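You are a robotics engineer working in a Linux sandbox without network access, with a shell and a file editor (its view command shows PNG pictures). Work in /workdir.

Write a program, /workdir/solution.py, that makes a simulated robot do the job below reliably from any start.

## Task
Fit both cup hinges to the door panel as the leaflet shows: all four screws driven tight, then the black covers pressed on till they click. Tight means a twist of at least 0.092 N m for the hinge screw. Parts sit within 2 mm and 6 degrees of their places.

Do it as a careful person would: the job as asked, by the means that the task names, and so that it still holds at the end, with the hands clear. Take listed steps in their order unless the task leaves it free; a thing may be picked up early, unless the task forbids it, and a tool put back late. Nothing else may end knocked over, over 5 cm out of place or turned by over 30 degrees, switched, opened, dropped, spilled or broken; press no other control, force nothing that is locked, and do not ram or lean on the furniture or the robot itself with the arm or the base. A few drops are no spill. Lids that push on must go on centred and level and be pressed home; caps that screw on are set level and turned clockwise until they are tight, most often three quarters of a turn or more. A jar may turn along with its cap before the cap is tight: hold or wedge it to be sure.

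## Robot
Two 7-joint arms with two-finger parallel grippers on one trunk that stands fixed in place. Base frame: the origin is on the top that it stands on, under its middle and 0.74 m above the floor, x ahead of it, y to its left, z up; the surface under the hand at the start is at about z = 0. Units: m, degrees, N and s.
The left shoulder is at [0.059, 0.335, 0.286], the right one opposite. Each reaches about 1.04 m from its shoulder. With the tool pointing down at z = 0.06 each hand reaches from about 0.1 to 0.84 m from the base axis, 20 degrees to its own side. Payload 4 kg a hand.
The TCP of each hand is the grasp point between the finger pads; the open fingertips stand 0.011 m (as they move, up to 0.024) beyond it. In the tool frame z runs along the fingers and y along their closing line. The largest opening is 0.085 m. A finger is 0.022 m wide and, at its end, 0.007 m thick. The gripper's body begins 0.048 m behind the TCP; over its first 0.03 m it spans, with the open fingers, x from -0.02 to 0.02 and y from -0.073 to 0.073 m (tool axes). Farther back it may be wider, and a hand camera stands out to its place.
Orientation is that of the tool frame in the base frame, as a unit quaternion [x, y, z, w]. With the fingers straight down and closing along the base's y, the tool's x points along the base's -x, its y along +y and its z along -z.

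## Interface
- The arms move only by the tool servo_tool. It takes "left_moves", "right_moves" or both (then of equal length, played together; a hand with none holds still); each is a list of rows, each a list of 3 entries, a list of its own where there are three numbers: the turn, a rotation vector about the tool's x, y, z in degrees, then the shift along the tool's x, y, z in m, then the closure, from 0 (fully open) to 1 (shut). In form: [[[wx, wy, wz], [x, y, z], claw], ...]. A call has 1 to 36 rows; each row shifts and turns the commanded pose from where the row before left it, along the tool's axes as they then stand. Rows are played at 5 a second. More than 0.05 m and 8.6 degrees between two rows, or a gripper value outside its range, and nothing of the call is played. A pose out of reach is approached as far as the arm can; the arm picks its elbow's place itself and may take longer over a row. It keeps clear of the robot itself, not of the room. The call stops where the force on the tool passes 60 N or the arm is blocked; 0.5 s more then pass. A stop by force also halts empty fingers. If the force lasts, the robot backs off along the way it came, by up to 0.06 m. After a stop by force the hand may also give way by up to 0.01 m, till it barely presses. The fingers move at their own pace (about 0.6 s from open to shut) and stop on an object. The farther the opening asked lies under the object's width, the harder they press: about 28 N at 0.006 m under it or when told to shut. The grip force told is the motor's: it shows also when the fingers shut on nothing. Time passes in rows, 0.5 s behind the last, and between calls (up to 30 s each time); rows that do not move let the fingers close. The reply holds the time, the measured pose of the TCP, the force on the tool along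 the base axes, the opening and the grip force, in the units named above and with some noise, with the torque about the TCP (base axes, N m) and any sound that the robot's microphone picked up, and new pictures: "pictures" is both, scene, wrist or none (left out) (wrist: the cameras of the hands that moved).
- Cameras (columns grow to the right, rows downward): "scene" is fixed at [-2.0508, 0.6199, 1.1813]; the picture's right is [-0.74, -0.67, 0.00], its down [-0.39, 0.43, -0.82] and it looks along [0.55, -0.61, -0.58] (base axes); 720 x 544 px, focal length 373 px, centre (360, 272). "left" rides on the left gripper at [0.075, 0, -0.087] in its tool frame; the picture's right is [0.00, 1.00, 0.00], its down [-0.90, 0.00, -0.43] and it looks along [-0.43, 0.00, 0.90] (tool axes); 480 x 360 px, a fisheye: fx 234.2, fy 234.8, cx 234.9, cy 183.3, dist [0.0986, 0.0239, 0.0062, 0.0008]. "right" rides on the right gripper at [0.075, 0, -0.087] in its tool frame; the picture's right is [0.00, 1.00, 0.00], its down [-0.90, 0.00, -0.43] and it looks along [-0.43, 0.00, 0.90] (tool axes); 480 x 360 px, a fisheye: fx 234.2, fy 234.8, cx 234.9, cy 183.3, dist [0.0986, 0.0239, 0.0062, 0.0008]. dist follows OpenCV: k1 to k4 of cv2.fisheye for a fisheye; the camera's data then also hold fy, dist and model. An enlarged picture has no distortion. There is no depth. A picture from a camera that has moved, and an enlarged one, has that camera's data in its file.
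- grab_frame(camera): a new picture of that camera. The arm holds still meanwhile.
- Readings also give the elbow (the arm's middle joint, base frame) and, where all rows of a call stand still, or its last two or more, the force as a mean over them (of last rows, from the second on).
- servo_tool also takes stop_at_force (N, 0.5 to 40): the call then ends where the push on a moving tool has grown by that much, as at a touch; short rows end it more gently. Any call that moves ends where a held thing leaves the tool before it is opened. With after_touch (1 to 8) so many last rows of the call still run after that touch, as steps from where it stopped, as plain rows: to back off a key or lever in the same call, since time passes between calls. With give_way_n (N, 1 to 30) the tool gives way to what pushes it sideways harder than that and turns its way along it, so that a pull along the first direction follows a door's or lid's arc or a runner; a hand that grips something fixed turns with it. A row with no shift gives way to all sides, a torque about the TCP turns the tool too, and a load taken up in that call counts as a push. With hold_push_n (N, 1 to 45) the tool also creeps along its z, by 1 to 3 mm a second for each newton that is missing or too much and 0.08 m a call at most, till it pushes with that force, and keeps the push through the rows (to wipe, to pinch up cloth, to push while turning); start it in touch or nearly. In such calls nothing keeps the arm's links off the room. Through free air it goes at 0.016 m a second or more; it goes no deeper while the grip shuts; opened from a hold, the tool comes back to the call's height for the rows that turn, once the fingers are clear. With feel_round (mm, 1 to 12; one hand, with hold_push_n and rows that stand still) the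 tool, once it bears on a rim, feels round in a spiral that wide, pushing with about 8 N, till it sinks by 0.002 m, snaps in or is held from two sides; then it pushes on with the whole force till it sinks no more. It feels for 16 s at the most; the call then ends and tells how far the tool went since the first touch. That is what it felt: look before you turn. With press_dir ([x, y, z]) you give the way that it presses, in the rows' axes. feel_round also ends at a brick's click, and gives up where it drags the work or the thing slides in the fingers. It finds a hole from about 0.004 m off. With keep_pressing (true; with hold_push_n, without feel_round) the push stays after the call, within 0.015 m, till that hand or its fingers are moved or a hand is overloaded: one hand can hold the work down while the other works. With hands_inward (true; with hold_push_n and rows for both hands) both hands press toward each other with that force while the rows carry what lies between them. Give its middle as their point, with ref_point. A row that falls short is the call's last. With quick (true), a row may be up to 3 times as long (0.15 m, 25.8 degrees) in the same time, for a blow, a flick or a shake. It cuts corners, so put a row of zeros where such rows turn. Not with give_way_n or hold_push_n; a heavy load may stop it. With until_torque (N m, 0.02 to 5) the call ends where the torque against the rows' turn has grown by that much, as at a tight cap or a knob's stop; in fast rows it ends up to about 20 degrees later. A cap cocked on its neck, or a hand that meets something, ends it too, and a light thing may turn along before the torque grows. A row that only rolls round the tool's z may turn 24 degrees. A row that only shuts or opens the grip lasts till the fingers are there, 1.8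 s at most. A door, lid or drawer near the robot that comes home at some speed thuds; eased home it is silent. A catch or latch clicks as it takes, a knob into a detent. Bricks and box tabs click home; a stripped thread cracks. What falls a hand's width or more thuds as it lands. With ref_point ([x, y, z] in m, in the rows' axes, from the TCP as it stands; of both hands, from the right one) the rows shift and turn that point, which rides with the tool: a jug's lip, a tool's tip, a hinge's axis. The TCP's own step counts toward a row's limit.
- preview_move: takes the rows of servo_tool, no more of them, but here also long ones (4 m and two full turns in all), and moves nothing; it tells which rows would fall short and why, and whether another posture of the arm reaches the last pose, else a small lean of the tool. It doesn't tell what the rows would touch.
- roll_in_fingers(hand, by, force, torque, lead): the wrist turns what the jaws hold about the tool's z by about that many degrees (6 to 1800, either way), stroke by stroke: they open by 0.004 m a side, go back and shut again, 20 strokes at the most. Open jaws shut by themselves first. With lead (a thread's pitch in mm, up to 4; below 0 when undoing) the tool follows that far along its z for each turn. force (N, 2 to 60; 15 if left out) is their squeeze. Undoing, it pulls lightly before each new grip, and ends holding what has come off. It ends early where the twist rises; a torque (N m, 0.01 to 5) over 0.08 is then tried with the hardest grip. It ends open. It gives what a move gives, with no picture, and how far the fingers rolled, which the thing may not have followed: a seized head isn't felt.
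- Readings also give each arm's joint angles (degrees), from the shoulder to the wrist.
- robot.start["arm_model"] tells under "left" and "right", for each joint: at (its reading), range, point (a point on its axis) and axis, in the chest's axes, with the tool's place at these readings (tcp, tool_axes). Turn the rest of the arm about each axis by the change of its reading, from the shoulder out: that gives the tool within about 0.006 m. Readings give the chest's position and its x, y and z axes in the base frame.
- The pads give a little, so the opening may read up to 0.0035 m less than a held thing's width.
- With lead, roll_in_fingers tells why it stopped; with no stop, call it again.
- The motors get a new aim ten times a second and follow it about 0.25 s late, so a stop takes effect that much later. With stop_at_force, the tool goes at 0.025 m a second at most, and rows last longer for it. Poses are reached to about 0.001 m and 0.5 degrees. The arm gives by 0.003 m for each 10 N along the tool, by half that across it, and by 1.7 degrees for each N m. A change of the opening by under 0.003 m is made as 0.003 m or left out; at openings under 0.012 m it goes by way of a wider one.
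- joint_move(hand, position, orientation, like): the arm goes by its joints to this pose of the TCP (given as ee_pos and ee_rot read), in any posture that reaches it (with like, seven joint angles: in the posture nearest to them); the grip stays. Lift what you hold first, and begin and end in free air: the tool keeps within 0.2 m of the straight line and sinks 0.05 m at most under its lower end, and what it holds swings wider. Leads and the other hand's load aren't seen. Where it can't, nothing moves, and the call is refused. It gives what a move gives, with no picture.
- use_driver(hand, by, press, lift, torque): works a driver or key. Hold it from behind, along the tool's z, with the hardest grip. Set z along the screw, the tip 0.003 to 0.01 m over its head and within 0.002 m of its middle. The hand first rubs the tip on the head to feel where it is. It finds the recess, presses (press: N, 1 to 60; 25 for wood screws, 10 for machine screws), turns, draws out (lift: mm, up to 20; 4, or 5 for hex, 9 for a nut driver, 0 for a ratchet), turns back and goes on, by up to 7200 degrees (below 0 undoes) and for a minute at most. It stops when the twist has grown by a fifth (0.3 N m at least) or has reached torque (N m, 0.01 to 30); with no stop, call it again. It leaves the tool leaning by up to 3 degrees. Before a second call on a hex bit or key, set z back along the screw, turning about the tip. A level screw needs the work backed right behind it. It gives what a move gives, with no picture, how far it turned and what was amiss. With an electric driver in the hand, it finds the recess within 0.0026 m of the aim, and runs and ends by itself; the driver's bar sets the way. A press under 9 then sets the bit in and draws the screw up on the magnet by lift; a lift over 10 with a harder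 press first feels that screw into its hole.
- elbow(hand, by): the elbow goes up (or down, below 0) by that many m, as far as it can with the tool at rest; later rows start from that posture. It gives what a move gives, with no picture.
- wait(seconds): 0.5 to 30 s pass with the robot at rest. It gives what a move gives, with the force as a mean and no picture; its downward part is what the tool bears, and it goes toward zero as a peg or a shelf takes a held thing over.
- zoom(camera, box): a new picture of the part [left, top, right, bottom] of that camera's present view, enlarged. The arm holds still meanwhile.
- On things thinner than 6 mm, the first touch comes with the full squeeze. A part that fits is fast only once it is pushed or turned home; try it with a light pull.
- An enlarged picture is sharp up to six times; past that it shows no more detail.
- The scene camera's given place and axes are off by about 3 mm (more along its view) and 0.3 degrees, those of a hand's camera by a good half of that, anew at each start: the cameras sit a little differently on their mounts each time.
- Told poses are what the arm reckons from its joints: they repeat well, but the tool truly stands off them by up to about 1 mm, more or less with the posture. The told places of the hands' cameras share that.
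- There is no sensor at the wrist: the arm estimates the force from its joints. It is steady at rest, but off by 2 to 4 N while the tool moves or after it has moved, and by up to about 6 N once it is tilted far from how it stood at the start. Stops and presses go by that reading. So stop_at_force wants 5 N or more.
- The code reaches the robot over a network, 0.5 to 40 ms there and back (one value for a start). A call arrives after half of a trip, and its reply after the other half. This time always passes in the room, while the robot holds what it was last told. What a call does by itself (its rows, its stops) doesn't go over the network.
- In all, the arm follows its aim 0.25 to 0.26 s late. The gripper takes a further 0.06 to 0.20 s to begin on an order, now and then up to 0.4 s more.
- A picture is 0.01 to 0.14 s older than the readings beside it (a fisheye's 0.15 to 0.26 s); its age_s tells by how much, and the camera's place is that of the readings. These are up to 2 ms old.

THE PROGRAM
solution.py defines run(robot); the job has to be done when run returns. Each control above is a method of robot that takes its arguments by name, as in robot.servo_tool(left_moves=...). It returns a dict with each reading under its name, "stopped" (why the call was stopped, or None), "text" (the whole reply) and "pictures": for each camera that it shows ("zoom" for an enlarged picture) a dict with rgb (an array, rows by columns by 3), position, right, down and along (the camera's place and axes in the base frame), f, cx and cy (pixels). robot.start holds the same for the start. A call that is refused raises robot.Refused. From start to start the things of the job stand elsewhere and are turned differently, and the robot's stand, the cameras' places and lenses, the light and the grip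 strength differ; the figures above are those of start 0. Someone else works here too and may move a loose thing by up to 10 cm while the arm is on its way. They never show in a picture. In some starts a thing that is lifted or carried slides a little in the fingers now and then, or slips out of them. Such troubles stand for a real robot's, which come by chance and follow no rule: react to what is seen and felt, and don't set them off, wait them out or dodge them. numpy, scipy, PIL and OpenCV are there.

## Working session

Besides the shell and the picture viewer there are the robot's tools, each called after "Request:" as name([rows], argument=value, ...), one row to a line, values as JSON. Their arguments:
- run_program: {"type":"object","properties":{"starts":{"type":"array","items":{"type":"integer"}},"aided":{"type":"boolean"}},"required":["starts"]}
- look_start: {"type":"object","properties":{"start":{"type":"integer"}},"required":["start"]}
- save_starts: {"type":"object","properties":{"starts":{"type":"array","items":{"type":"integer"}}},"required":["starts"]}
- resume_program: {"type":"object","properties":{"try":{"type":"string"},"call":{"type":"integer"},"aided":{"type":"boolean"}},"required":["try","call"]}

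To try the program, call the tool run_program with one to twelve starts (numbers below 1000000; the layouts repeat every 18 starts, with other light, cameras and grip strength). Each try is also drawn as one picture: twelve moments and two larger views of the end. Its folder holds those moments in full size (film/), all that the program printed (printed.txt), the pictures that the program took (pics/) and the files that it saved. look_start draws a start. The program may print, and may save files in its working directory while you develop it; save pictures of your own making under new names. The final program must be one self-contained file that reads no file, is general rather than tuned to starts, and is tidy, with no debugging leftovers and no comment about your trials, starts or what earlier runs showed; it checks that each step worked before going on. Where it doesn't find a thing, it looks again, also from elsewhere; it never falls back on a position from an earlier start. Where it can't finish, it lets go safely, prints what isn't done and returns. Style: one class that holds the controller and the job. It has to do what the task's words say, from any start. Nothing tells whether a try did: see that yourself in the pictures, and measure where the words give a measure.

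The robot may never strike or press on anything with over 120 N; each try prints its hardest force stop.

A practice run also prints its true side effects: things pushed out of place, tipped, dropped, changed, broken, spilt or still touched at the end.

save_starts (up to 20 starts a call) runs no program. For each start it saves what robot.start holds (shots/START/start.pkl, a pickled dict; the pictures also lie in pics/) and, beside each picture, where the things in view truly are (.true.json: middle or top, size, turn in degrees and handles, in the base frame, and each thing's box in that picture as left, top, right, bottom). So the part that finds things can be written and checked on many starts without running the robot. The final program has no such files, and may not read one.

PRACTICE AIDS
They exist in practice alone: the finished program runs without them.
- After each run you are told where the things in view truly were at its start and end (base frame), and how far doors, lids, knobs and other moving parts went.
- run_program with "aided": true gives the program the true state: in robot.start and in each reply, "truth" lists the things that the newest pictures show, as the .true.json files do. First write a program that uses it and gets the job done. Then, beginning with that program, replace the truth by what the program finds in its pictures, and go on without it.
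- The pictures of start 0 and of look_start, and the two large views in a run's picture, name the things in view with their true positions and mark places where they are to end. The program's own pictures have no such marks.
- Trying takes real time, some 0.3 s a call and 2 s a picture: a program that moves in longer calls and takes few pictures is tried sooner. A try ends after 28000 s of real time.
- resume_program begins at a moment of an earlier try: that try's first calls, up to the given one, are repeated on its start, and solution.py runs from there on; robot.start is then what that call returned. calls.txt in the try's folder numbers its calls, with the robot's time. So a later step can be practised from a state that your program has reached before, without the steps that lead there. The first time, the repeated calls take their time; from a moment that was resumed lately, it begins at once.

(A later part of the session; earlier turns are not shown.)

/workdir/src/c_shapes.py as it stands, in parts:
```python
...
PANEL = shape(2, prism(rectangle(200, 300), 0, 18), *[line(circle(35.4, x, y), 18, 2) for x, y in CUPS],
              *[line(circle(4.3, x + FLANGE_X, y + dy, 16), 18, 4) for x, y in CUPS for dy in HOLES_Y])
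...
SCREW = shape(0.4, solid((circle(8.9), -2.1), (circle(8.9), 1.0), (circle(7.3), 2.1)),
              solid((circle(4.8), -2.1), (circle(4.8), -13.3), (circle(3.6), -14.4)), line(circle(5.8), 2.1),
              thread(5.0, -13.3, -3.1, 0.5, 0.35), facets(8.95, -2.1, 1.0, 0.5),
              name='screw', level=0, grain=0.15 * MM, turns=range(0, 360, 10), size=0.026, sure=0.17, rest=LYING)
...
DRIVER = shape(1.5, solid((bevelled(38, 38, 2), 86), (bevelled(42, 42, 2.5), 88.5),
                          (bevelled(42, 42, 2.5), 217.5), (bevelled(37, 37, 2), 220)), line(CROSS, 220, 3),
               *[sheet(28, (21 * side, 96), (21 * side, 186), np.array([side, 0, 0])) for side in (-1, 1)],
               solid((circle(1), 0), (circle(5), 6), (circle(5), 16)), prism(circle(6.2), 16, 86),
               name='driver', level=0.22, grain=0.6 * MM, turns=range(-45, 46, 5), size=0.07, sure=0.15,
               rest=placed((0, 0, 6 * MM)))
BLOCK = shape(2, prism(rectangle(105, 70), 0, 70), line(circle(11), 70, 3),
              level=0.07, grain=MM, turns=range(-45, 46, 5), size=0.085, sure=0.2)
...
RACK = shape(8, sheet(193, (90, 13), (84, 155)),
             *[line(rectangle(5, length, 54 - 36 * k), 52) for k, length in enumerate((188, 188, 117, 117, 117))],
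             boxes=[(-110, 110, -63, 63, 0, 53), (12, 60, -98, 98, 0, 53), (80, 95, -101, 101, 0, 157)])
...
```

```bash
cd /workdir && cat /tmp/fake1.txt; echo; cut -c1-260 runs/018_start36/log.txt | head -150
```

```text
layout 1
  take screw [ 289. -130.] r pose [-57.  54.] -> [-31. -25.] cost 5.3  24s
Trying to set the right screw of the left hinge: no way to take the screw was found.
  take screw [389. -41.] r pose [120.  54.] -> [ -1. -25.] cost 4.7  45s
   hr hl sr* sr* sl sr* sr* sr* sl dl cl* cl cl* cl sim 567 cpu 54
layout 2
   joint_move right [ 61. -20.  96.  93.  20.  85. -21.] [ 0.26 -0.63  0.35]
  take screw [168. -76.] l pose [-25.  54.] -> [ 31. -25.] cost 4.1  17s
  take cover [124.  87.] r pose [-30.   0.] -> [1. 0.] cost 5.8  20s
   hl hl sl sl sl* sl* sr dl cl sim 422 cpu 21
layout 3
  take screw [367. -18.] l pose [-120.   54.] -> [-39. -25.] cost 4.6  11s
   joint_move right [  61.  -22.   94.   93. -158.  -86.  157.] [ 0.27 -0.63  0.35]
  take cover [82. 77.] r pose [13.  0.] -> [-9.  0.] cost 6.5  34s
  take cover [ 201. -223.] l pose [146.   0.] -> [171.   0.] cost 6.0  35s
   hl hl sl* sr sr* sr sr* sl* sr dl sim 507 cpu 35
layout 4
  take screw [209. -82.] r pose [25. 54.] -> [ 32. -25.] cost 5.0  13s
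   joint_move right [ 60. -21.  94.  93.  21.  86. -22.] [ 0.26 -0.63  0.35]
  take cover [302. -64.] l pose [84.  0.] -> [2. 0.] cost 4.1  15s
  take cover [ 342. -128.] l pose [109.   0.] -> [-178.    0.] cost 5.1  16s
   hl hl sl* sr sr sr dl sim 416 cpu 16
layout 5
  take screw [145. 502.] l pose [-34. -35.] -> [-30. -35.] cost 6.3 RELAY 6s
  take screw [349. 655.] l pose [120.  54.] -> [  0. -25.] cost 4.9  12s
   LIMIT left [-125.   18. -105.  104.   10.   57. -161.]
   joint_move left [-147.   28. -133.  114.   15.   61. -169.] [0.33 0.46 0.36]
   joint_move right [ 62. -26.  89.  92.  26.  88. -29.] [ 0.27 -0.63  0.35]
  take cover [253. 287.] l pose [175. -35.] -> [-60. -35.] cost 5.8 RELAY 32s
  take cover [228. 362.] l pose [180. -35.] -> [120. -35.] cost 4.8 RELAY 34s
   hl hl sl sl* sl sl* sl dl cl cl sim 556 cpu 35
layout 6
   joint_move left [  72.  -10.    1.  111. -155.  -74.  -81.] [0.27 0.12 0.36]
   joint_move left [152.  31. 141. 115. -14.  65. 169.] [0.32 0.18 0.36]
  take screw [ 371. -123.] r pose [-90.  54.] -> [  4. -25.] cost 5.3  21s
  take cover [ 131. -156.] l pose [118.   0.] -> [4. 0.] cost 4.2  23s
  take cover [ 340. -204.] l pose [140.   0.] -> [4. 0.] cost 4.1  23s
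   hr hr sl* sl sr sl* sl dl sim 484 cpu 24
layout 7
   joint_move right [-118.  -36.  -62.   98.  -32.   99. -125.] [ 0.35 -0.35  0.36]
  take screw [ 233. -106.] r pose [89. 54.] -> [-29. -25.] cost 5.6  3s
  take screw [ -11. -103.] l pose [-18.  20.] -> [150.  20.] cost 6.8 RELAY 13s
  take screw [187. -15.] r pose [-30.  62.] -> [  1. -17.] cost 4.0  14s
  take cover [ 29. -98.] l pose [122. -20.] -> [120. -20.] cost 4.3 RELAY 17s
  take cover [ 378. -167.] r pose [-13.   0.] -> [1. 0.] cost 5.0  18s
   hl hl sl sl* sl dl cl sim 462 cpu 18
layout 8
   joint_move left [ 67. -12. 113.  93.  11.  83. -11.] [0.27 0.62 0.35]
  take screw [ 182. -169.] r pose [-35.  54.] -> [ -1. -25.] cost 9.5  16s
  take cover [ 99. -64.] l pose [163.   0.] -> [180.   0.] cost 4.2 RELAY 24s
  take cover [337. -91.] l pose [8. 0.] -> [-1.  0.] cost 4.8  25s
   hl hl sl* sr* sr sr* sr sr* sr dl cl sim 512 cpu 26

   4.3 c4    > park r
  11.4 c5       at r (265.3 -630.4 351.1|125 -0) J [-60, 7, -4, 90, 1, 82, 0]
  11.4 c5    > calibrate r
  11.4 c7       fit refine joined (265.1 -632.3 350.3|-54.9 0.1 179.9) 0.37 from (264.9 -631.9 349.7|-54.9 0.1 179.9)
  11.4 c7       fit refine joined (265.1 -632.3 350.3|-54.9 0.1 179.9) 0.37 from (264.9 -631.9 351.1|-54.9 0.1 179.9)
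  11.4 c7       fit refine joined (265.1 -632.3 348.2|-54.9 0.1 179.9) 0.29 from (264.9 -631.9 348.3|-54.9 0.1 179.9)
  11.4 c7       fit refine joined (265.1 -632.3 352.4|-54.9 0.1 179.9) 0.27 from (264.9 -631.9 352.5|-54.9 0.1 179.9)
  11.4 c7       offset [-1.28  1.63 -0.14]
  11.4 c7    > park l
  19.0 c8       at l (267.0 630.2 348.9|-125 -0) J [-37, 7, 22, 91, -3, 82, 4]
  19.0 c8    > calibrate l
  19.0 c10      fit refine joined (264.8 630.9 349.2|54.9 0.1 179.8) 0.32 from (264.5 630.8 348.9|54.9 0.1 179.8)
  19.0 c10      fit refine joined (263.5 630.4 347.9|54.9 0.1 179.8) 0.19 from (263.4 630.3 347.5|54.9 0.1 179.8)
  19.0 c10      fit refine joined (264.8 630.9 349.2|54.9 0.1 179.8) 0.32 from (265.0 630.4 348.9|54.9 0.1 179.8)
  19.0 c10      fit refine joined (264.8 630.9 349.2|54.9 0.1 179.8) 0.32 from (264.5 630.8 347.5|54.9 0.1 179.8)
  19.0 c10      offset [ 2.15 -0.75 -0.05]
  19.0 c10   > survey l
  19.0 c10   >> find_panel l
  19.0 c10   >>> look_at l
  19.0 c10      choose 74 finite 74 -> ('left', np.float64(0.62), ['(360.2 212.7 313.2|90 8)']) 0.2s
  24.5 c11      at l (360.6 212.3 312.4|90 8) J [3, 2, -11, 104, -8, 72, 78]
  24.5 c12      fit refine PANEL (304.5 114.5 0.0|0.1 0.0 0.0) 0.74 from (303.0 114.0 0.0|0.0 0.0 0.0)
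  24.5 c12      fit refine PANEL (355.1 114.5 0.0|-1.2 0.0 0.0) 0.26 from (357.0 114.0 0.0|0.0 0.0 0.0)
  24.5 c12      fit refine PANEL (304.4 159.5 0.0|0.0 0.0 0.0) 0.32 from (306.0 162.0 0.0|0.0 0.0 0.0)
  24.5 c12      fit refine PANEL (304.5 80.5 0.0|0.1 0.0 0.0) 0.36 from (306.0 81.0 0.0|0.0 0.0 0.0)
  24.5 c12   >> look_at l
  24.5 c12      choose 53 finite 53 -> ('left', np.float64(0.28), ['(354.7 417.2 313.2|90 8)']) 0.0s
  27.3 c13      at l (353.9 418.2 313.3|90 8) J [-17, 2, 7, 104, -8, 78, 117]
  27.3 c14   >> look_at l
  27.3 c14      choose 58 finite 58 -> ('left', np.float64(0.2), ['(420.2 287.2 313.2|90 8)']) 0.0s
  29.4 c15      at l (420.3 285.8 312.0|90 8) J [-3, 8, -3, 98, -8, 75, 92]
  29.4 c20   >> look_at l
  29.4 c20      choose 75 finite 75 -> ('left', np.float64(0.71), ['(182.7 224.3 313.2|0 8)']) 0.2s
  33.0 c21      at l (182.7 224.6 313.8|0 8) J [13, -16, -14, 118, -7, 84, 156]
  33.0 c26   >> look_at l
  33.0 c26      choose 85 finite 85 -> ('left', np.float64(0.55), ['(182.7 -95.7 313.2|0 8)']) 0.1s
  36.7 c27      at l (182.5 -95.7 312.5|-0 8) J [47, 24, -34, 79, 6, 82, 101]
  36.7 c32   >> look_at l
  38.2 c33      * elbow stop:  heard: None turned None (182.6 -95.3 312.6|-0 8) F [2.9, 1.4, -2.3] T [-0.37, 0.54, -0.04] open 0.0852
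  38.2 c33      choose 69 finite 69 -> ('left', np.float64(0.37), ['(420.2 -32.8 313.2|90 8)']) 0.8s
  41.6 c34      at l (420.7 -32.7 312.6|90 8) J [41, 24, -1, 75, -6, 76, 50]
  41.6 c39   >> look_at l
  41.6 c39      choose 61 finite 61 -> ('left', np.float64(0.6), ['(334.7 -159.0 293.3|90 20)']) 0.0s
  45.4 c42      at l (334.1 -158.8 294.0|90 20) J [51, 24, -4, 83, -12, 57, 40]
  45.4 c43      fit refine PANEL (304.1 114.7 0.0|0.2 0.0 0.0) 0.65 from (304.5 114.5 0.0|0.1 0.0 0.0)
  45.4 c43   >> find_furnishings l
  45.4 c43      fit sweep LEAFLET (458.1 136.7 0.0|0.0 36.2 0.0) 0.37 from 
  45.4 c43      fit sweep RACK (334.1 -323.3 0.0|0.0 0.0 0.0) 0.24 from 
  45.4 c43      fit sweep SCREW_BLOCK (144.1 114.7 0.0|0.0 0.0 0.0) 0.55 from 
  45.4 c43      fit orange_handle ORANGE (384.1 328.7 6.0|0.0 0.0 0.0) 0.44 from 
  45.4 c43   >> find_parts l
  45.4 c43       thing PANEL (304.1 114.7 0.0|0.2 0.0 0.0) 1.0
  45.4 c43       thing LEAFLET (458.1 136.7 0.0|0.0 36.2 0.0) 1.0
  45.4 c43       thing RACK (334.1 -323.3 0.0|0.0 0.0 0.0) 1.0
  45.4 c43       thing SCREW_BLOCK (144.1 114.7 0.0|0.0 0.0 0.0) 1.0
  45.4 c43       thing DRIVER (384.1 328.7 6.0|0.0 0.0 0.0) 1.0
  45.4 c43       thing BLOCK (384.1 328.7 0.0|0.0 0.0 0.0) 1.0
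  45.4 c43       thing HINGE (406.3 -86.7 0.0|4.0 0.0 0.0) 0.56
  45.4 c43       thing COVER (96.8 -129.5 0.0|86.0 0.0 0.0) 0.57
  45.4 c43       thing COVER (490.8 -202.3 0.0|56.1 0.0 0.0) 0.35
  45.4 c43       thing SCREW (383.4 187.1 22.4|0.0 79.0 0.0) 0.07
  45.4 c43       thing SCREW (385.3 204.8 22.4|0.0 79.0 0.0) 0.04
  45.4 c43       thing SCREW (377.2 223.0 22.4|0.0 79.0 0.0) 0.04
  45.4 c43       thing SCREW (82.5 75.5 4.4|0.0 79.0 0.0) 0.18
  45.4 c43       thing SCREW (88.0 180.5 4.4|0.0 79.0 0.0) 0.06
  45.4 c43       thing SCREW (148.5 187.0 4.4|0.0 79.0 0.0) 0.08
  45.4 c43       thing SCREW (64.0 -123.5 4.4|0.0 79.0 0.0) 0.06
  45.4 c43       thing SCREW (119.0 -117.0 4.4|0.0 79.0 0.0) 0.04
  45.4 c43       thing SCREW (113.5 -115.5 4.4|0.0 79.0 0.0) 0.04
  45.4 c43       thing SCREW (100.0 -115.0 4.4|0.0 79.0 0.0) 0.03
  45.4 c43       thing SCREW (86.5 -113.5 4.4|0.0 79.0 0.0) 0.03
  45.4 c43       thing SCREW (195.0 -192.0 4.4|0.0 79.0 0.0) 0.2
  45.4 c43       thing SCREW (290.0 -134.0 4.4|0.0 79.0 0.0) 0.1
  45.4 c43       thing SCREW (296.0 -119.0 4.4|0.0 79.0 0.0) 0.06
  45.4 c43       thing SCREW (110.0 -19.0 4.4|0.0 79.0 0.0) 0.17
  45.4 c43       thing SCREW (92.0 38.0 4.4|0.0 79.0 0.0) 0.15
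  45.4 c43       thing SCREW (408.5 -254.0 4.4|0.0 79.0 0.0) 0.07
  45.4 c43       thing SCREW (413.5 -162.0 4.4|0.0 79.0 0.0) 0.07
  45.4 c43       thing SCREW (446.0 -113.5 4.4|0.0 79.0 0.0) 0.09
  45.4 c43       thing SCREW (376.2 29.6 22.4|0.0 79.0 0.0) 0.03
  45.4 c43       thing SCREW (377.7 51.1 22.4|0.0 79.0 0.0) 0.03
  45.4 c43   > fit_hinge l the right hinge
  45.4 c43   >> fetch l hinge
  45.4 c43      choose 54 finite 54 -> ('left', np.float64(0.54), ['(416.3 -86.0 115.0|4 0)', '(392.1 -29.9 104.5|0 0)']) 0.2s
  45.4 c43   >>> take l 
  70.6 c46      at l (415.9 -85.7 114.9|4 0) J [40, 44, -17, 80, 14, 58, 116]
  70.6 c46   >>>> locate l 
  70.6 c47      view 28 [('panel', 305, 115, 9, -90.0, 0), ('hinge', 303, -138, 38, 154.0, 0), ('hinge', 408, -87, 38, -86.0, 0), ('screw', 193, -195, 4, 51.0, 78), ('cover', 98, -130, 5, 176.0, 0), ('cover', 490, -203, 5, 146.0, 0)]
  70.6 c47      fit match HINGE (408.2 -87.1 0.0|4.0 0.0 0.0) 0.57 from (406.3 -86.7 0.0|4.0 0.0 0.0)
  74.3 c49      lower False (418.4 -85.8 72.5|4 0) F [2.3, 1.1, 0.5] load None
  78.5 c52      hold (10.0 0.0 70.0|180.0 0.0 180.0) open 0.0168
  78.5 c52   >> bring l
  78.5 c52      choose 2 finite 2 -> ('left', np.float64(0.16), ['(392.2 -29.9 104.5|0 0)']) 0.0s
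  81.2 c55      at l (392.5 -30.4 104.0|0 0) J [36, 39, -18, 94, 15, 50, 120]
  81.2 c55   >> locate_load l
  81.2 c56      view 29 [('panel', 305, 115, 9, -90.0, 0), ('hinge', 303, -138, 38, 154.0, 0), ('hinge', 382, -30, 72, -90.0, 0), ('screw', 193, -195, 4, 51.0, 78), ('cover', 98, -130, 5, 176.0, 0), ('cover', 490, -203, 5, 146.0, 0)]
  81.2 c56      fit refine HINGE (381.1 -29.1 34.0|0.2 0.1 0.1) 0.55 from (382.3 -30.3 34.0|0.2 0.1 0.1)
  81.2 c56      hold (11.2 1.2 70.0|180.0 0.0 180.0) open 0.0168
  81.2 c56   >> locate_panel l the right hinge
  81.2 c57      view 30 [('panel', 305, 115, 9, -90.0, 0), ('hinge', 303, -138, 38, 154.0, 0), ('hinge', 382, -30, 72, -90.0, 0), ('screw', 193, -195, 4, 51.0, 78), ('cover', 98, -130, 5, 176.0, 0), ('cover', 490, -203, 5, 146.0, 0)]
  81.2 c58      view 31 [('panel', 305, 115, 9, -90.0, 0), ('hinge', 303, -138, 38, 154.0, 0), ('hinge', 382, -30, 72, -90.0, 0), ('screw', 193, -195, 4, 51.0, 78), ('cover', 98, -130, 5, 176.0, 0), ('cover', 490, -203, 5, 146.0, 0)]
  81.2 c58      fit refine joined (304.0 116.8 0.0|-0.2 0.0 0.0) 0.79 from (304.1 114.7 0.0|0.2 0.0 0.0)
  81.2 c58      fit refine joined (303.8 117.1 0.0|-0.2 0.0 0.0) 0.64 from (304.0 116.8 0.0|-0.2 0.0 0.0)
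  89.5 c68      hover None (391.9 31.2 90.7|-0 -0) F [1.0, 0.1, -2.4] load (380.9 32.0 20.6|-0.3 -0.2 -0.3)
  93.5 c69      * servo_tool stop: stopped in row 17 (left hand): the force on the tool changed by as much as was asked; the  heard: None turned None (392.4 30.5 76.7|-0 -0) F [0.4, -0.8, 1.1] T [0.0, -0.01, -0.03] open 0.0168
  93.5 c69      lower True (392.4 30.5 76.7|-0 -0) F [0.4, -0.8, 1.1] load (381.4 31.5 6.7|-0.3 -0.2 -0.2)
  93.5 c69   >> release l
  96.0 c71   >> locate_panel l the right hinge 
  96.0 c72      view 32 [('panel', 305, 115, 9, -90.0, 0), ('hinge', 303, -138, 38, 154.0, 0), ('hinge', 384, 30, 44, -90.0, 3), ('screw', 193, -195, 4, 51.0, 78), ('cover', 98, -130, 5, 176.0, 0), ('cover', 490, -203, 5, 146.0, 0), ('screwdriver', 380, 332, 1
  96.0 c73      view 33 [('panel', 305, 115, 9, -90.0, 0), ('hinge', 303, -138, 38, 154.0, 0), ('hinge', 384, 30, 44, -90.0, 3), ('screw', 193, -195, 4, 51.0, 78), ('cover', 98, -130, 5, 176.0, 0), ('cover', 490, -203, 5, 146.0, 0), ('screwdriver', 380, 332, 1
  96.0 c73      fit refine joined (304.0 116.4 0.0|-0.0 0.0 0.0) 0.79 from (303.8 117.1 0.0|-0.2 0.0 0.0)
  96.0 c73      fit refine joined (303.6 116.4 0.0|-0.1 0.0 0.0) 0.71 from (304.0 116.4 0.0|-0.0 0.0 0.0)
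  96.0 c73      fit match HINGE (381.7 31.7 6.5|-0.2 0.0 0.0) 0.46 from (381.0 31.3 6.5|-0.1 0.0 0.0)
  96.0 c73   > fit_hinge l the left hinge
  96.0 c73   >> fetch l hinge
  96.0 c73   >>> search l
  97.8 c74   >>>> look_at l
  97.8 c74      choose 71 finite 71 -> ('left', np.float64(0.47), ['(420.2 289.1 313.2|90 8)']) 0.2s
 101.1 c75      at l (420.3 290.4 313.5|90 8) J [-2, 8, -2, 98, -8, 75, 92]
 101.1 c80   >>>> look_at l
 101.1 c80      choose 87 finite 87 -> ('left', np.float64(0.72), ['(182.7 226.2 313.2|0 8)']) 0.1s
 104.8 c81      at l (183.2 225.2 314.1|0 8) J [14, -15, -12, 118, -7, 84, 155]
 104.8 c86   >>>> look_at l
 104.8 c86      choose 94 finite 94 -> ('left', np.float64(0.55), ['(182.7 -93.8 313.2|0 8)']) 0.1s
 108.5 c87      at l (181.0 -94.2 313.0|-0 8) J [48, 24, -31, 80, 4, 82, 102]
 108.5 c92   >>>> look_at l
 110.1 c93      * elbow stop:  heard: None turned None (181.5 -93.8 312.9|0 8) F [0.8, 2.4, -2.0] T [-0.32, 0.11, -0.09] open 0.0852
 110.1 c93      choose 79 finite 79 -> ('left', np.float64(0.37), ['(420.2 -30.9 313.2|90 8)']) 1.3s
 113.4 c94      at l (420.4 -31.6 313.9|90 8) J [45, 24, 6, 75, -9, 76, 53]
 113.4 c99   >>>> find_parts l
 113.4 c99       thing PANEL (303.6 116.4 0.0|-0.1 0.0 0.0) 1.0
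 113.4 c99       thing LEAFLET (458.1 136.7 0.0|0.0 36.2 0.0) 1.0
 113.4 c99       thing RACK (334.1 -323.3 0.0|0.0 0.0 0.0) 1.0
 113.4 c99       thing SCREW_BLOCK (144.1 114.7 0.0|0.0 0.0 0.0) 1.0
 113.4 c99       thing DRIVER (384.1 328.7 6.0|0.0 0.0 0.0) 1.0
 113.4 c99       thing BLOCK (384.1 328.7 0.0|0.0 0.0 0.0) 1.0
 113.4 c99       thing HINGE (381.7 31.7 6.5|-0.2 0.0 0.0) 1.0
 113.4 c99       thing COVER (96.8 -129.5 0.0|86.0 0.0 0.0) 0.57
 113.4 c99       thing COVER (487.6 -202.1 0.0|55.8 0.0 0.0) 0.39
 113.4 c99       thing SCREW (383.4 186.8 22.4|0.0 79.0 0.0) 0.07
 113.4 c99       thing SCREW (385.8 204.0 22.4|0.0 79.0 0.0) 0.04
 113.4 c99       thing SCREW (377.2 223.0 22.4|0.0 79.0 0.0) 0.04
 113.4 c99       thing SCREW (81.0 75.9 4.4|0.0 79.0 0.0) 0.18
 113.4 c99       thing SCREW (86.0 180.9 4.4|0.0 79.0 0.0) 0.06
 113.4 c99       thing SCREW (148.5 187.0 4.4|0.0 79.0 0.0) 0.08
 113.4 c99       thing SCREW (64.0 -123.5 4.4|0.0 79.0 0.0) 0.06
 113.4 c99       thing SCREW (118.5 -116.6 4.4|0.0 79.0 0.0) 0.04
 113.4 c99       thing SCREW (113.5 -115.5 4.4|0.0 79.0 0.0) 0.04
 113.4 c99       thing SCREW (101.0 -115.1 4.4|0.0 79.0 0.0) 0.04
 113.4 c99       thing SCREW (86.5 -113.5 4.4|0.0 79.0 0.0) 0.03
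```

View /workdir/runs/018_start36/film.png

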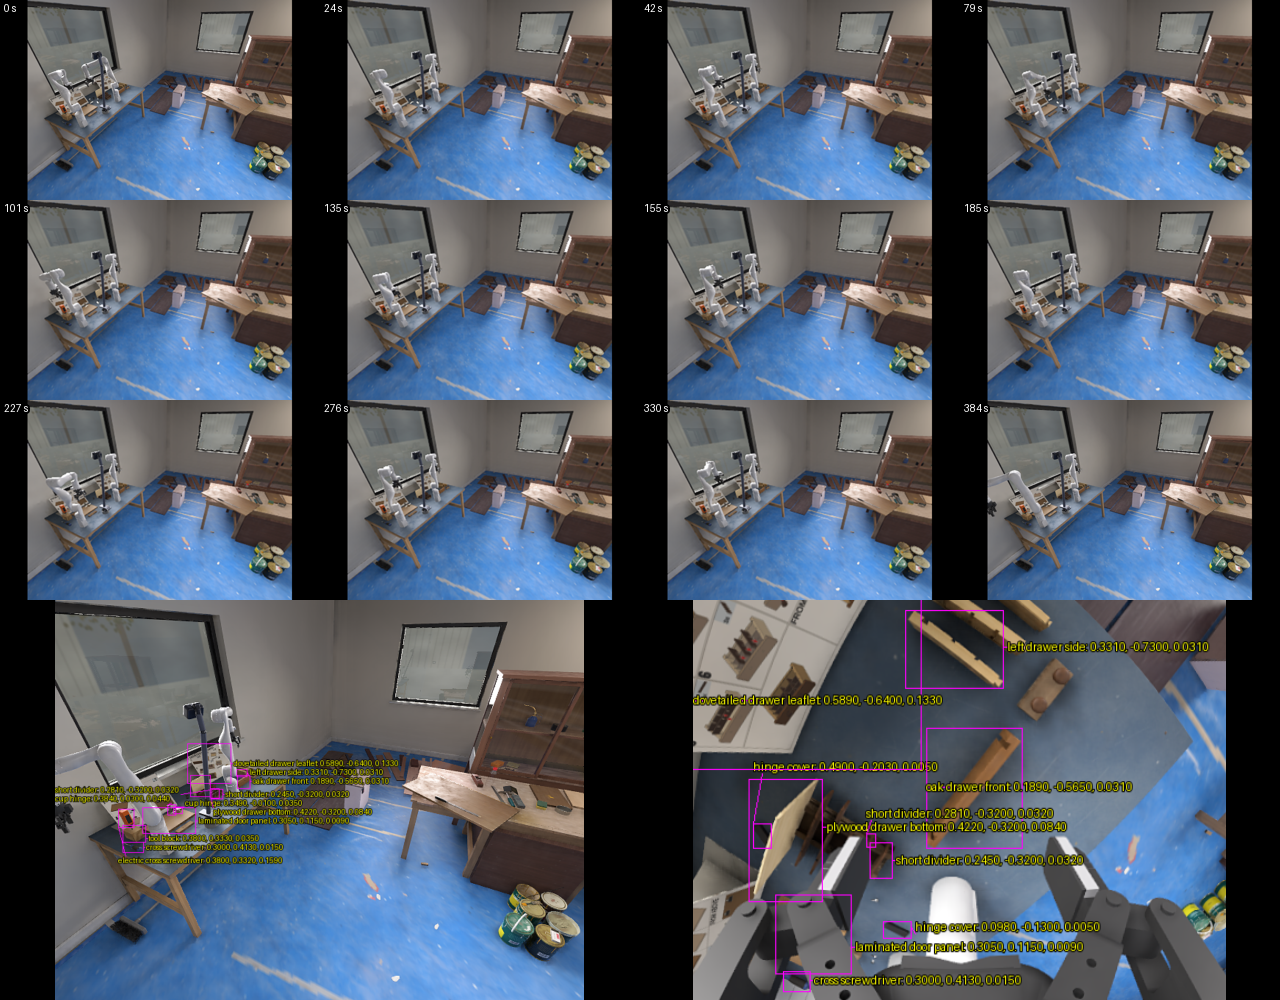

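```bash
cd /workdir && cat > lg.sh <<'E'
#!/bin/bash
# lg.sh RUN [from] [to] : condensed log
f=$(ls -d /workdir/runs/$1*|head -1)/log.txt
grep -v -e 'thing SCREW' -e 'thing PANEL' -e 'thing LEAF' -e 'thing RACK' -e 'thing SCREW_B' -e 'thing BLOCK' -e 'thing DRIVER' -e ' view ' -e 'look_at' -e ' choose ' -e '> release' -e '> locate' -e 'refine PANEL' -e 'fit sweep' -e '> park' -e '\* elbow' $f | awk -v a=${2:-0} -v b=${3:-99999} '$1>=a && $1<=b' | sed -e 's/stopped in row/row/; s/the force on the tool changed by as much as was asked; the//; s/heard: None//; s/turned None//; s/  */ /g' | cut -c1-${W:-190}
E
chmod +x lg.sh; ./lg.sh 018_start36 150 200; echo ======; ./lg.sh 018_start37 44 260
```

```text
 159.9 c127 at l (298.7 -146.1 116.0|-26 0) J [52, 42, -19, 83, 15, 57, 131]
 159.9 c128 fit match HINGE (303.1 -138.0 0.0|-116.2 0.0 0.0) 0.61 from (301.7 -137.8 0.0|-116.1 0.0 0.0)
 163.6 c130 lower False (298.5 -146.8 73.2|-26 0) F [2.7, 0.4, -0.4] load None
 167.4 c133 hold (-0.4 10.0 70.3|-90.0 0.0 -180.0) open 0.0136
 167.4 c133 >> bring l
 170.9 c135 * servo_tool stop: row 11 (left hand): the held thing left the tool; the commanded pose is now the (328.9 69.8 130.3|47 0) F [2.8, 0.0, -0.8] T [0.01, 0.32, -0.06] open 0.0
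 170.9 c135 !! TROUBLE in travel : the hinge slipped out of the fingers
 170.9 c135 > regroup l
 172.0 c136 > fit_hinge l the left hinge
 172.0 c136 >> fetch l hinge
 172.0 c136 >>> search l
 175.8 c138 at l (391.4 70.5 313.0|0 8) J [26, 21, -12, 80, -1, 85, 142]
 175.8 c143 >>>> find_parts l
 175.8 c143 thing HINGE (381.7 31.7 6.5|-0.2 0.0 0.0) 1.0
 175.8 c143 thing COVER (96.5 -129.3 0.0|86.0 0.0 0.0) 0.58
 175.8 c143 thing COVER (487.6 -202.1 0.0|55.8 0.0 0.0) 0.39
 175.8 c143 >>> search l
 185.3 c145 at l (337.2 190.3 313.1|-180 8) J [28, -4, -2, 110, 4, 67, -32]
 191.2 c151 at l (161.7 189.6 363.2|-0 8) J [67, -17, 16, 110, -2, 91, 128]
 194.8 c157 at l (162.2 -130.4 314.3|0 8) J [76, 24, 6, 75, -10, 84, 111]
======
 69.6 c46 at l (205.1 -114.8 114.2|-30 -0) J [46, 41, -41, 97, 32, 54, 110]
 69.6 c47 fit match HINGE (194.3 -111.6 0.0|-29.9 0.0 0.0) 0.58 from (196.9 -110.4 0.0|-29.9 0.0 0.0)
 74.3 c50 lower False (203.0 -116.5 72.2|-30 0) F [0.0, 1.9, 1.7] load None
 78.1 c53 hold (10.0 0.0 69.9|180.0 0.0 180.0) open 0.0167
 78.1 c53 >> bring l
 84.5 c57 at l (486.2 -100.9 104.1|-1 0) J [43, 51, -4, 66, 4, 64, 134]
 84.5 c58 fit refine HINGE (476.5 -102.0 34.2|-0.9 0.0 0.0) 0.62 from (476.2 -100.7 34.2|-0.9 0.0 0.0)
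 84.5 c58 hold (9.7 -1.3 69.9|180.0 0.0 180.0) open 0.0167
 84.5 c60 fit refine joined (401.2 48.0 0.0|-1.5 0.0 0.0) 0.77 from (402.4 46.7 0.0|-1.1 0.0 0.0)
 84.5 c60 fit refine joined (400.8 48.0 0.0|-1.3 0.0 0.0) 0.61 from (401.2 48.0 0.0|-1.5 0.0 0.0)
 89.0 c65 hover None (485.8 -37.8 90.9|-1 -0) F [0.8, 1.5, -1.0] load (476.3 -38.7 21.0|-1.4 -0.1 0.1)
 93.5 c66 * servo_tool stop: row 19 (left hand): (486.4 -37.6 76.1|-1 0) F [0.6, 2.2, 0.9] T [-0.29, 0.0, 0.15] open 0.0167
 93.5 c66 lower True (486.4 -37.6 76.1|-1 0) F [0.6, 2.2, 0.9] load (476.7 -38.6 6.2|-1.5 0.0 0.0)
 96.0 c70 fit refine joined (400.1 49.8 0.0|-1.3 0.0 0.0) 0.79 from (400.8 48.0 0.0|-1.3 0.0 0.0)
 96.0 c70 fit refine joined (400.1 49.8 0.0|-1.3 0.0 0.0) 0.75 from (400.1 49.8 0.0|-1.3 0.0 0.0)
 96.0 c70 fit match HINGE (475.8 -37.5 6.5|-1.6 0.0 0.0) 0.52 from (475.7 -37.0 6.5|-1.3 0.0 0.0)
 96.0 c70 > fit_hinge l the left hinge
 96.0 c70 >> fetch l hinge
 96.0 c70 >>> take l 
 105.0 c74 at l (110.8 9.6 114.8|-171 -0) J [113, 24, 42, 126, -26, 40, -62]
 105.0 c75 fit match HINGE (109.1 20.3 0.0|-80.2 0.0 0.0) 0.47 from (108.6 19.6 0.0|-80.4 0.0 0.0)
 108.8 c77 lower False (110.3 9.8 71.3|-170 0) F [0.4, 0.6, 2.1] load None
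 112.5 c80 hold (0.4 -10.0 69.9|90.0 0.0 180.0) open 0.0137
 112.5 c80 >> bring l
 117.6 c82 at l (444.3 132.6 104.0|-92 -0) J [60, 39, 50, 107, -37, 52, -80]
 117.6 c83 fit refine HINGE (434.3 130.6 34.1|-1.6 -0.0 -0.2) 0.46 from (434.3 133.1 34.1|-1.6 -0.0 -0.2)
 117.6 c83 hold (-2.1 -9.9 69.9|90.0 0.0 180.0) open 0.0137
 117.6 c85 fit refine joined (399.8 48.5 0.0|-1.1 0.0 0.0) 0.75 from (400.1 49.8 0.0|-1.3 0.0 0.0)
 117.6 c85 fit refine joined (399.8 48.3 0.0|-1.2 0.0 0.0) 0.69 from (399.8 48.5 0.0|-1.1 0.0 0.0)
 127.0 c97 hover None (489.1 133.7 90.8|-91 0) F [0.1, 0.1, -0.3] load (479.5 131.9 20.9|-1.0 -0.2 0.1)
 131.2 c98 * servo_tool stop: row 18 (left hand): (488.8 133.7 76.6|-91 0) F [0.3, 0.7, 2.2] T [-0.1, 0.18, 0.13] open 0.0137
 131.2 c98 lower True (488.8 133.7 76.6|-91 0) F [0.3, 0.7, 2.2] load (478.8 132.1 6.7|-1.0 0.1 0.2)
 134.0 c102 fit refine joined (399.2 49.3 0.0|-1.3 0.0 0.0) 0.70 from (399.8 48.3 0.0|-1.2 0.0 0.0)
 134.0 c102 fit refine joined (399.3 49.3 0.0|-1.2 0.0 0.0) 0.68 from (399.2 49.3 0.0|-1.3 0.0 0.0)
 134.0 c102 fit match HINGE (479.0 132.5 6.5|-0.6 0.0 0.0) 0.36 from (478.6 132.6 6.5|-1.2 0.0 0.0)
 134.0 c102 > stand_screw l the right screw of the right hinge
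 134.0 c102 >> fetch l screw
 144.2 c107 at l (210.2 -151.3 40.6|-150 20) J [87, 50, 6, 87, 17, 53, -124]
 144.2 c108 fit match SCREW (247.6 -126.9 4.4|89.5 79.0 0.0) 0.19 from (251.0 -131.6 4.4|0.0 79.0 0.0)
 144.2 c108 >>> take l 
 157.0 c112 at l (246.7 -127.3 54.6|90 -0) J [45, 49, -38, 94, 38, 50, -8]
 157.0 c113 fit match SCREW (249.5 -127.3 4.4|88.2 79.0 0.0) 0.18 from (247.6 -126.9 4.4|89.5 79.0 0.0)
 159.8 c115 lower False (250.0 -127.3 26.9|89 0) F [0.5, 0.8, 1.0] load None
 168.8 c126 hold (0.2 0.0 20.9|180.0 -79.0 180.0) open 0.0087
 168.8 c126 >>> set_down l
 168.8 c126 >>>> bring l
 175.8 c130 at l (386.3 -41.0 73.0|-150 0) J [57, 41, 13, 95, -11, 46, -69]
 177.0 c131 hover None (387.2 -40.2 47.2|-150 -0) F [0.7, 0.8, 1.1] load (387.4 -40.2 26.3|-148.3 78.9 1.7)
 178.3 c132 lower False (387.9 -40.6 43.4|-150 -0) F [0.1, -0.3, 1.5] load (388.1 -40.6 22.5|-148.8 78.9 1.2)
 185.0 c138 at l (352.0 -36.4 57.6|-180 20) J [78, 38, 22, 113, 11, 21, -72]
 185.0 c139 fit match SCREW (389.1 -40.0 22.4|-150.6 79.0 0.0) 0.18 from (387.4 -40.5 22.4|-150.0 79.0 -0.0)
 185.0 c139 >>> take l 
 194.2 c143 at l (388.4 -39.6 73.3|-150 0) J [56, 40, 12, 95, -11, 45, -68]
 194.2 c144 fit match SCREW (393.4 -36.7 22.4|111.9 79.0 -0.0) 0.16 from (389.1 -40.0 22.4|-150.6 79.0 0.0)
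 194.2 c144 !! TROUBLE in locate : a screw is not where it was seen
 194.2 c144 > regroup l
 195.9 c145 > stand_screw l the right screw of the right hinge
 195.9 c145 >> fetch l screw
 195.9 c145 >>> search l
 201.4 c147 at l (390.7 20.8 313.8|90 8) J [27, 17, -16, 86, -1, 72, 48]
 201.4 c152 >>>> find_parts l
 201.4 c152 thing HINGE (479.0 132.5 6.5|-0.6 0.0 0.0) 1.0
 201.4 c152 thing HINGE (475.0 -37.3 6.5|-1.5 0.0 0.0) 1.0
 201.4 c152 thing COVER (427.0 -198.2 0.0|-1.9 0.0 0.0) 0.53
 201.4 c152 thing COVER (376.0 -197.9 0.0|18.6 0.0 0.0) 0.38
 212.8 c154 at l (267.3 629.0 350.6|-125 0) J [-25, 7, 36, 92, -4, 82, 6]
 216.8 c156 * joint_move stop: (267.3 630.0 350.4|-125 -0) F [-0.5, 0.7, 0.5] T [-0.05, -0.1, 0.03] open 0.0395
 226.2 c158 at r (286.3 144.3 40.2|-60 20) J [22, 60, -56, 99, 50, 37, 25]
 226.2 c159 fit match SCREW (269.9 183.7 4.4|70.5 79.0 -0.0) 0.19 from (271.5 179.9 4.4|0.0 79.0 0.0)
 229.8 c160 >>> take r 
 239.1 c162 at r (261.0 -628.4 348.8|125 -0) J [-20, 7, 42, 93, -5, 82, 8]
 241.3 c164 * joint_move stop: (263.1 -628.9 350.1|125 -0) F [1.7, -1.3, 1.4] T [0.17, 0.11, 0.0] open 0.0851
 248.7 c167 at l (274.0 195.9 52.9|70 54) J [-41, 57, -30, 130, -30, 36, 156]
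 248.7 c168 fit match SCREW (271.6 184.9 4.4|67.3 79.0 0.0) 0.26 from (269.9 183.7 4.4|70.5 79.0 -0.0)
 251.5 c170 lower False (276.8 196.7 25.6|68 54) F [0.2, -0.8, -0.1] load None
 255.4 c174 hold (-8.1 0.0 21.8|180.0 -25.0 180.0) open 0.0087
 255.4 c174 >> bring l
```

```bash
cd /workdir && ./lg.sh 018_start37 255 330; echo =====; ./lg.sh 018_start38 100 160 | tail -22; grep ' view ' runs/018_start37/log.txt | sed -n '18,24p' | cut -c1-400
```

```text
 255.4 c174 hold (-8.1 0.0 21.8|180.0 -25.0 180.0) open 0.0087
 255.4 c174 >> bring l
 263.5 c178 at l (464.5 -94.4 72.5|29 -25) J [57, 50, -3, 79, 35, 55, 70]
 263.5 c179 fit refine SCREW (476.9 -87.6 55.0|28.9 -0.1 -0.3) 0.12 from (479.1 -86.4 56.2|28.9 -0.1 -0.3)
 263.5 c179 hold (-5.4 -0.0 21.8|-180.0 -25.0 -180.0) open 0.0087
 263.5 c181 fit refine joined (402.4 48.5 0.0|-1.5 0.0 0.0) 0.36 from (399.3 49.3 0.0|-1.2 0.0 0.0)
 263.5 c181 fit refine joined (402.2 47.8 0.0|-1.0 0.0 0.0) 0.39 from (402.4 48.5 0.0|-1.5 0.0 0.0)
 273.0 c192 hover None (455.8 -67.7 53.9|29 -25) F [0.5, 1.9, 7.1] load (468.2 -60.8 36.4|28.9 -0.3 0.1)
 274.6 c193 * servo_tool stop: row 5 (left hand): c (455.4 -67.6 54.0|29 -25) F [0.1, 3.0, 3.1] T [-0.3, 0.27, -0.17] open 0.0087
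 274.6 c193 lower True (455.4 -67.6 54.0|29 -25) F [0.1, 3.0, 3.1] load (467.7 -60.8 36.5|28.8 0.0 0.1)
 279.6 c200 hover None (456.9 -67.8 53.7|29 -25) F [0.1, 0.0, 4.6] load (469.3 -61.0 36.2|28.9 -0.1 -0.0)
 281.5 c201 * servo_tool stop: row 7 (left hand): c (456.9 -67.6 53.8|29 -25) F [-0.1, 1.2, 2.5] T [-0.21, 0.07, 0.02] open 0.0087
 281.5 c201 lower True (456.9 -67.6 53.8|29 -25) F [-0.1, 1.2, 2.5] load (469.3 -60.7 36.3|29.0 -0.2 0.1)
 285.1 c206 hover None (456.4 -67.0 53.8|29 -25) F [-0.1, 0.5, 3.3] load (468.7 -60.1 36.2|29.4 0.2 -0.1)
 286.9 c207 * servo_tool stop: row 6 (left hand): c (456.3 -67.0 53.9|29 -25) F [-0.6, 1.8, 1.5] T [-0.16, -0.05, 0.09] open 0.0087
 286.9 c207 lower True (456.3 -67.0 53.9|29 -25) F [-0.6, 1.8, 1.5] load (468.5 -60.1 36.3|29.4 0.3 0.1)
 290.5 c212 hover None (455.3 -67.2 53.7|29 -25) F [1.0, 0.9, 2.8] load (467.7 -60.4 36.2|28.9 -0.3 -0.1)
 292.3 c213 * servo_tool stop: row 6 (left hand): c (454.8 -66.9 53.7|29 -25) F [0.1, 2.0, 1.2] T [-0.17, 0.04, 0.02] open 0.0087
 292.3 c213 lower True (454.8 -66.9 53.7|29 -25) F [0.1, 2.0, 1.2] load (467.2 -60.1 36.2|28.9 -0.2 -0.1)
 295.9 c218 hover None (455.0 -67.6 53.8|29 -25) F [-0.7, 1.0, 3.9] load (467.4 -60.8 36.3|28.9 -0.2 -0.1)
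 297.6 c219 * servo_tool stop: row 6 (left hand): c (454.8 -67.3 53.8|29 -25) F [-0.9, 2.2, 2.0] T [-0.14, -0.05, -0.02] open 0.0087
 297.6 c219 lower True (454.8 -67.3 53.8|29 -25) F [-0.9, 2.2, 2.0] load (467.2 -60.5 36.3|28.9 -0.2 -0.1)
 304.8 c229 hover None (455.5 -68.5 53.7|29 -25) F [-2.2, 0.2, 4.5] load (467.8 -61.7 36.1|28.9 0.2 0.0)
 306.6 c230 * servo_tool stop: row 7 (left hand): c (456.3 -68.4 53.9|29 -25) F [-1.5, 0.1, 2.7] T [0.04, 0.07, -0.01] open 0.0087
 306.6 c230 lower True (456.3 -68.4 53.9|29 -25) F [-1.5, 0.1, 2.7] load (468.6 -61.6 36.3|28.9 0.2 0.0)
 311.0 c236 hover None (456.2 -68.4 53.8|29 -25) F [-0.3, 0.1, 2.1] load (468.5 -61.6 36.3|28.9 0.1 -0.1)
 312.7 c237 * servo_tool stop: row 6 (left hand): c (456.0 -68.4 53.7|29 -25) F [-0.5, 1.9, 1.9] T [-0.2, 0.16, -0.04] open 0.0087
 312.7 c237 lower True (456.0 -68.4 53.7|29 -25) F [-0.5, 1.9, 1.9] load (468.3 -61.5 36.2|29.1 -0.1 0.1)
 313.4 c238 !! TROUBLE in stand_screw : the screw did not go into its hole
 313.4 c238 > regroup l
 314.5 c239 > stand_screw l the right screw of the right hinge
 314.5 c239 >> fetch l screw
 314.5 c239 >> bring l
 317.9 c242 at l (454.7 -30.7 72.4|-1 -25) J [50, 40, -5, 106, 53, 29, 81]
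 317.9 c243 fit refine SCREW (468.9 -30.6 54.9|-1.1 -0.1 -0.1) 0.11 from (468.8 -31.0 54.9|-1.1 -0.1 -0.1)
 317.9 c243 hold (-5.4 0.4 21.8|-180.0 -25.0 -180.0) open 0.0087
 317.9 c245 fit refine joined (402.7 47.0 0.0|-0.7 0.0 0.0) 0.41 from (402.2 47.8 0.0|-1.0 0.0 0.0)
 317.9 c245 fit refine joined (402.9 46.9 0.0|-0.5 0.0 0.0) 0.33 from (402.7 47.0 0.0|-0.7 0.0 0.0)
 321.0 c248 hover None (455.6 -61.3 53.7|-1 -25) F [-1.3, 1.8, 2.3] load (469.8 -61.1 36.2|-0.5 -0.2 -0.2)
 322.5 c249 * servo_tool stop: row 5 (left hand): c (455.5 -60.9 53.7|-0 -25) F [-0.5, 2.4, 1.6] T [-0.17, -0.01, 0.01] open 0.0087
 322.5 c249 lower True (455.5 -60.9 53.7|-0 -25) F [-0.5, 2.4, 1.6] load (469.7 -60.6 36.2|-0.4 -0.1 -0.0)
=====
 116.4 c93 * servo_tool stop: row 8 (left hand): c (436.8 -17.2 86.6|0 1) F [0.0, -1.0, 1.0] T [0.1, 0.07, 0.16] open 0.0167
 116.4 c93 lower True (436.8 -17.2 86.6|0 1) F [0.0, -1.0, 1.0] load (425.6 -17.8 16.6|0.3 0.6 0.0)
 124.8 c105 hover None (436.0 -17.7 90.6|0 -0) F [2.2, -0.2, -0.2] load (425.7 -17.9 20.5|0.3 -0.2 0.3)
 129.2 c106 * servo_tool stop: row 19 (left hand): (436.2 -17.2 76.6|0 0) F [3.4, 1.4, 0.1] T [-0.03, 0.42, 0.18] open 0.0167
 129.2 c106 lower True (436.2 -17.2 76.6|0 0) F [3.4, 1.4, 0.1] load (425.4 -17.6 6.5|0.3 0.2 0.1)
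 131.4 c110 fit refine joined (347.1 65.7 0.0|0.7 0.0 0.0) 0.77 from (347.8 65.8 0.0|0.7 0.0 0.0)
 131.4 c110 fit refine joined (346.8 65.7 0.0|0.8 0.0 0.0) 0.73 from (347.1 65.7 0.0|0.7 0.0 0.0)
 131.4 c110 fit match HINGE (426.1 -18.0 6.5|0.1 0.0 0.0) 0.47 from (425.4 -18.2 6.5|0.8 0.0 0.0)
 131.4 c110 > fit_hinge l the left hinge
 131.4 c110 >> fetch l hinge
 131.4 c110 >>> take l 
 137.2 c114 at l (429.3 -210.7 114.9|17 0) J [47, 59, -23, 49, 20, 75, 98]
 137.2 c115 fit match HINGE (417.9 -211.3 0.0|18.3 0.0 0.0) 0.55 from (420.2 -213.7 0.0|17.1 0.0 0.0)
 141.6 c117 lower False (427.7 -208.0 71.8|18 -0) F [2.5, 0.0, 0.9] load None
 145.3 c120 hold (10.5 0.0 71.2|180.0 0.0 180.0) open 0.0167
 145.3 c120 >> bring l
 151.1 c123 !! TROUBLE in travel : the hinge slipped out of the fingers
 151.1 c123 > regroup l
 152.1 c124 * servo_tool stop: row 3 (left hand): the held thing left the tool; the commanded pose is now the (435.2 92.6 141.8|1 -0) F [0.6, 0.0, -0.4] T [0.03, -0.15, -0.15] open 0.0
 152.1 c124 !! TROUBLE in regroup : a move was stopped: row 3 (left hand): the held thing left the tool; the commanded pose is now the measured one
 152.1 c124 Traceback (most recent call last):
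 152.1 c124 END real 183 cpu 26
 248.7 c168     view 50 [('panel', 401, 49, 9, -91.0, 0), ('hinge', 481, 133, 44, -91.0, 3), ('hinge', 476, -38, 44, -91.0, 1), ('screw', 289, -130, 3, 123.0, 79), ('screw', 268, 178, 3, -166.0, 79), ('screw', 394, -38, 21, -48.0, 79), ('cover', 375, -200, 5, 109.0, 0), ('cover', 425, -199, 5, 88.0, 0), ('block', 430, 283, 35, 0.0, 0), ('screwdriver', 430, 282, 159, 0.0, 0)]
 263.5 c179     view 51 [('panel', 401, 49, 9, -91.0, 0), ('hinge', 481, 133, 44, -91.0, 3), ('hinge', 476, -38, 44, -91.0, 1), ('screw', 289, -130, 3, 123.0, 79), ('screw', 478, -87, 47, -169.0, 5), ('screw', 394, -38, 21, -48.0, 79), ('cover', 375, -200, 5, 109.0, 0), ('cover', 425, -199, 5, 88.0, 0)]
 263.5 c180     view 52 [('panel', 401, 49, 9, -91.0, 0), ('hinge', 481, 133, 44, -91.0, 3), ('hinge', 476, -38, 44, -91.0, 1), ('screw', 289, -130, 3, 123.0, 79), ('screw', 478, -86, 47, -169.0, 5), ('screw', 394, -38, 21, -48.0, 79), ('cover', 375, -200, 5, 109.0, 0), ('cover', 425, -199, 5, 88.0, 0)]
 263.5 c181     view 53 [('panel', 401, 49, 9, -91.0, 0), ('hinge', 481, 133, 44, -91.0, 3), ('hinge', 476, -38, 44, -91.0, 1), ('screw', 289, -130, 3, 123.0, 79), ('screw', 478, -86, 47, -169.0, 5), ('screw', 394, -38, 21, -48.0, 79), ('cover', 375, -200, 5, 109.0, 0), ('cover', 425, -199, 5, 88.0, 0)]
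 317.9 c243     view 54 [('panel', 401, 49, 9, -91.0, 0), ('hinge', 481, 133, 44, -91.0, 3), ('hinge', 478, -38, 44, -94.0, 3), ('screw', 289, -130, 3, 123.0, 79), ('screw', 470, -31, 48, 159.0, 5), ('screw', 394, -38, 21, -48.0, 79), ('cover', 375, -200, 5, 109.0, 0), ('cover', 425, -199, 5, 88.0, 0), ('block', 430, 283, 35, 0.0, 0), ('screwdriver', 430, 282, 159, 0.0, 0)]
 317.9 c244     view 55 [('panel', 401, 49, 9, -91.0, 0), ('hinge', 481, 133, 44, -91.0, 3), ('hinge', 478, -38, 44, -94.0, 3), ('screw', 289, -130, 3, 123.0, 79), ('screw', 470, -30, 48, 159.0, 5), ('screw', 394, -38, 21, -48.0, 79), ('cover', 375, -200, 5, 109.0, 0), ('cover', 425, -199, 5, 88.0, 0), ('block', 430, 283, 35, 0.0, 0), ('screwdriver', 430, 282, 159, 0.0, 0)]
 317.9 c245     view 56 [('panel', 401, 49, 9, -91.0, 0), ('hinge', 481, 133, 44, -91.0, 3), ('hinge', 478, -38, 44, -94.0, 3), ('screw', 289, -130, 3, 123.0, 79), ('screw', 470, -30, 48, 159.0, 5), ('screw', 394, -38, 21, -48.0, 79), ('cover', 375, -200, 5, 109.0, 0), ('cover', 425, -199, 5, 88.0, 0), ('block', 430, 283, 35, 0.0, 0), ('screwdriver', 430, 282, 159, 0.0, 0)]
```

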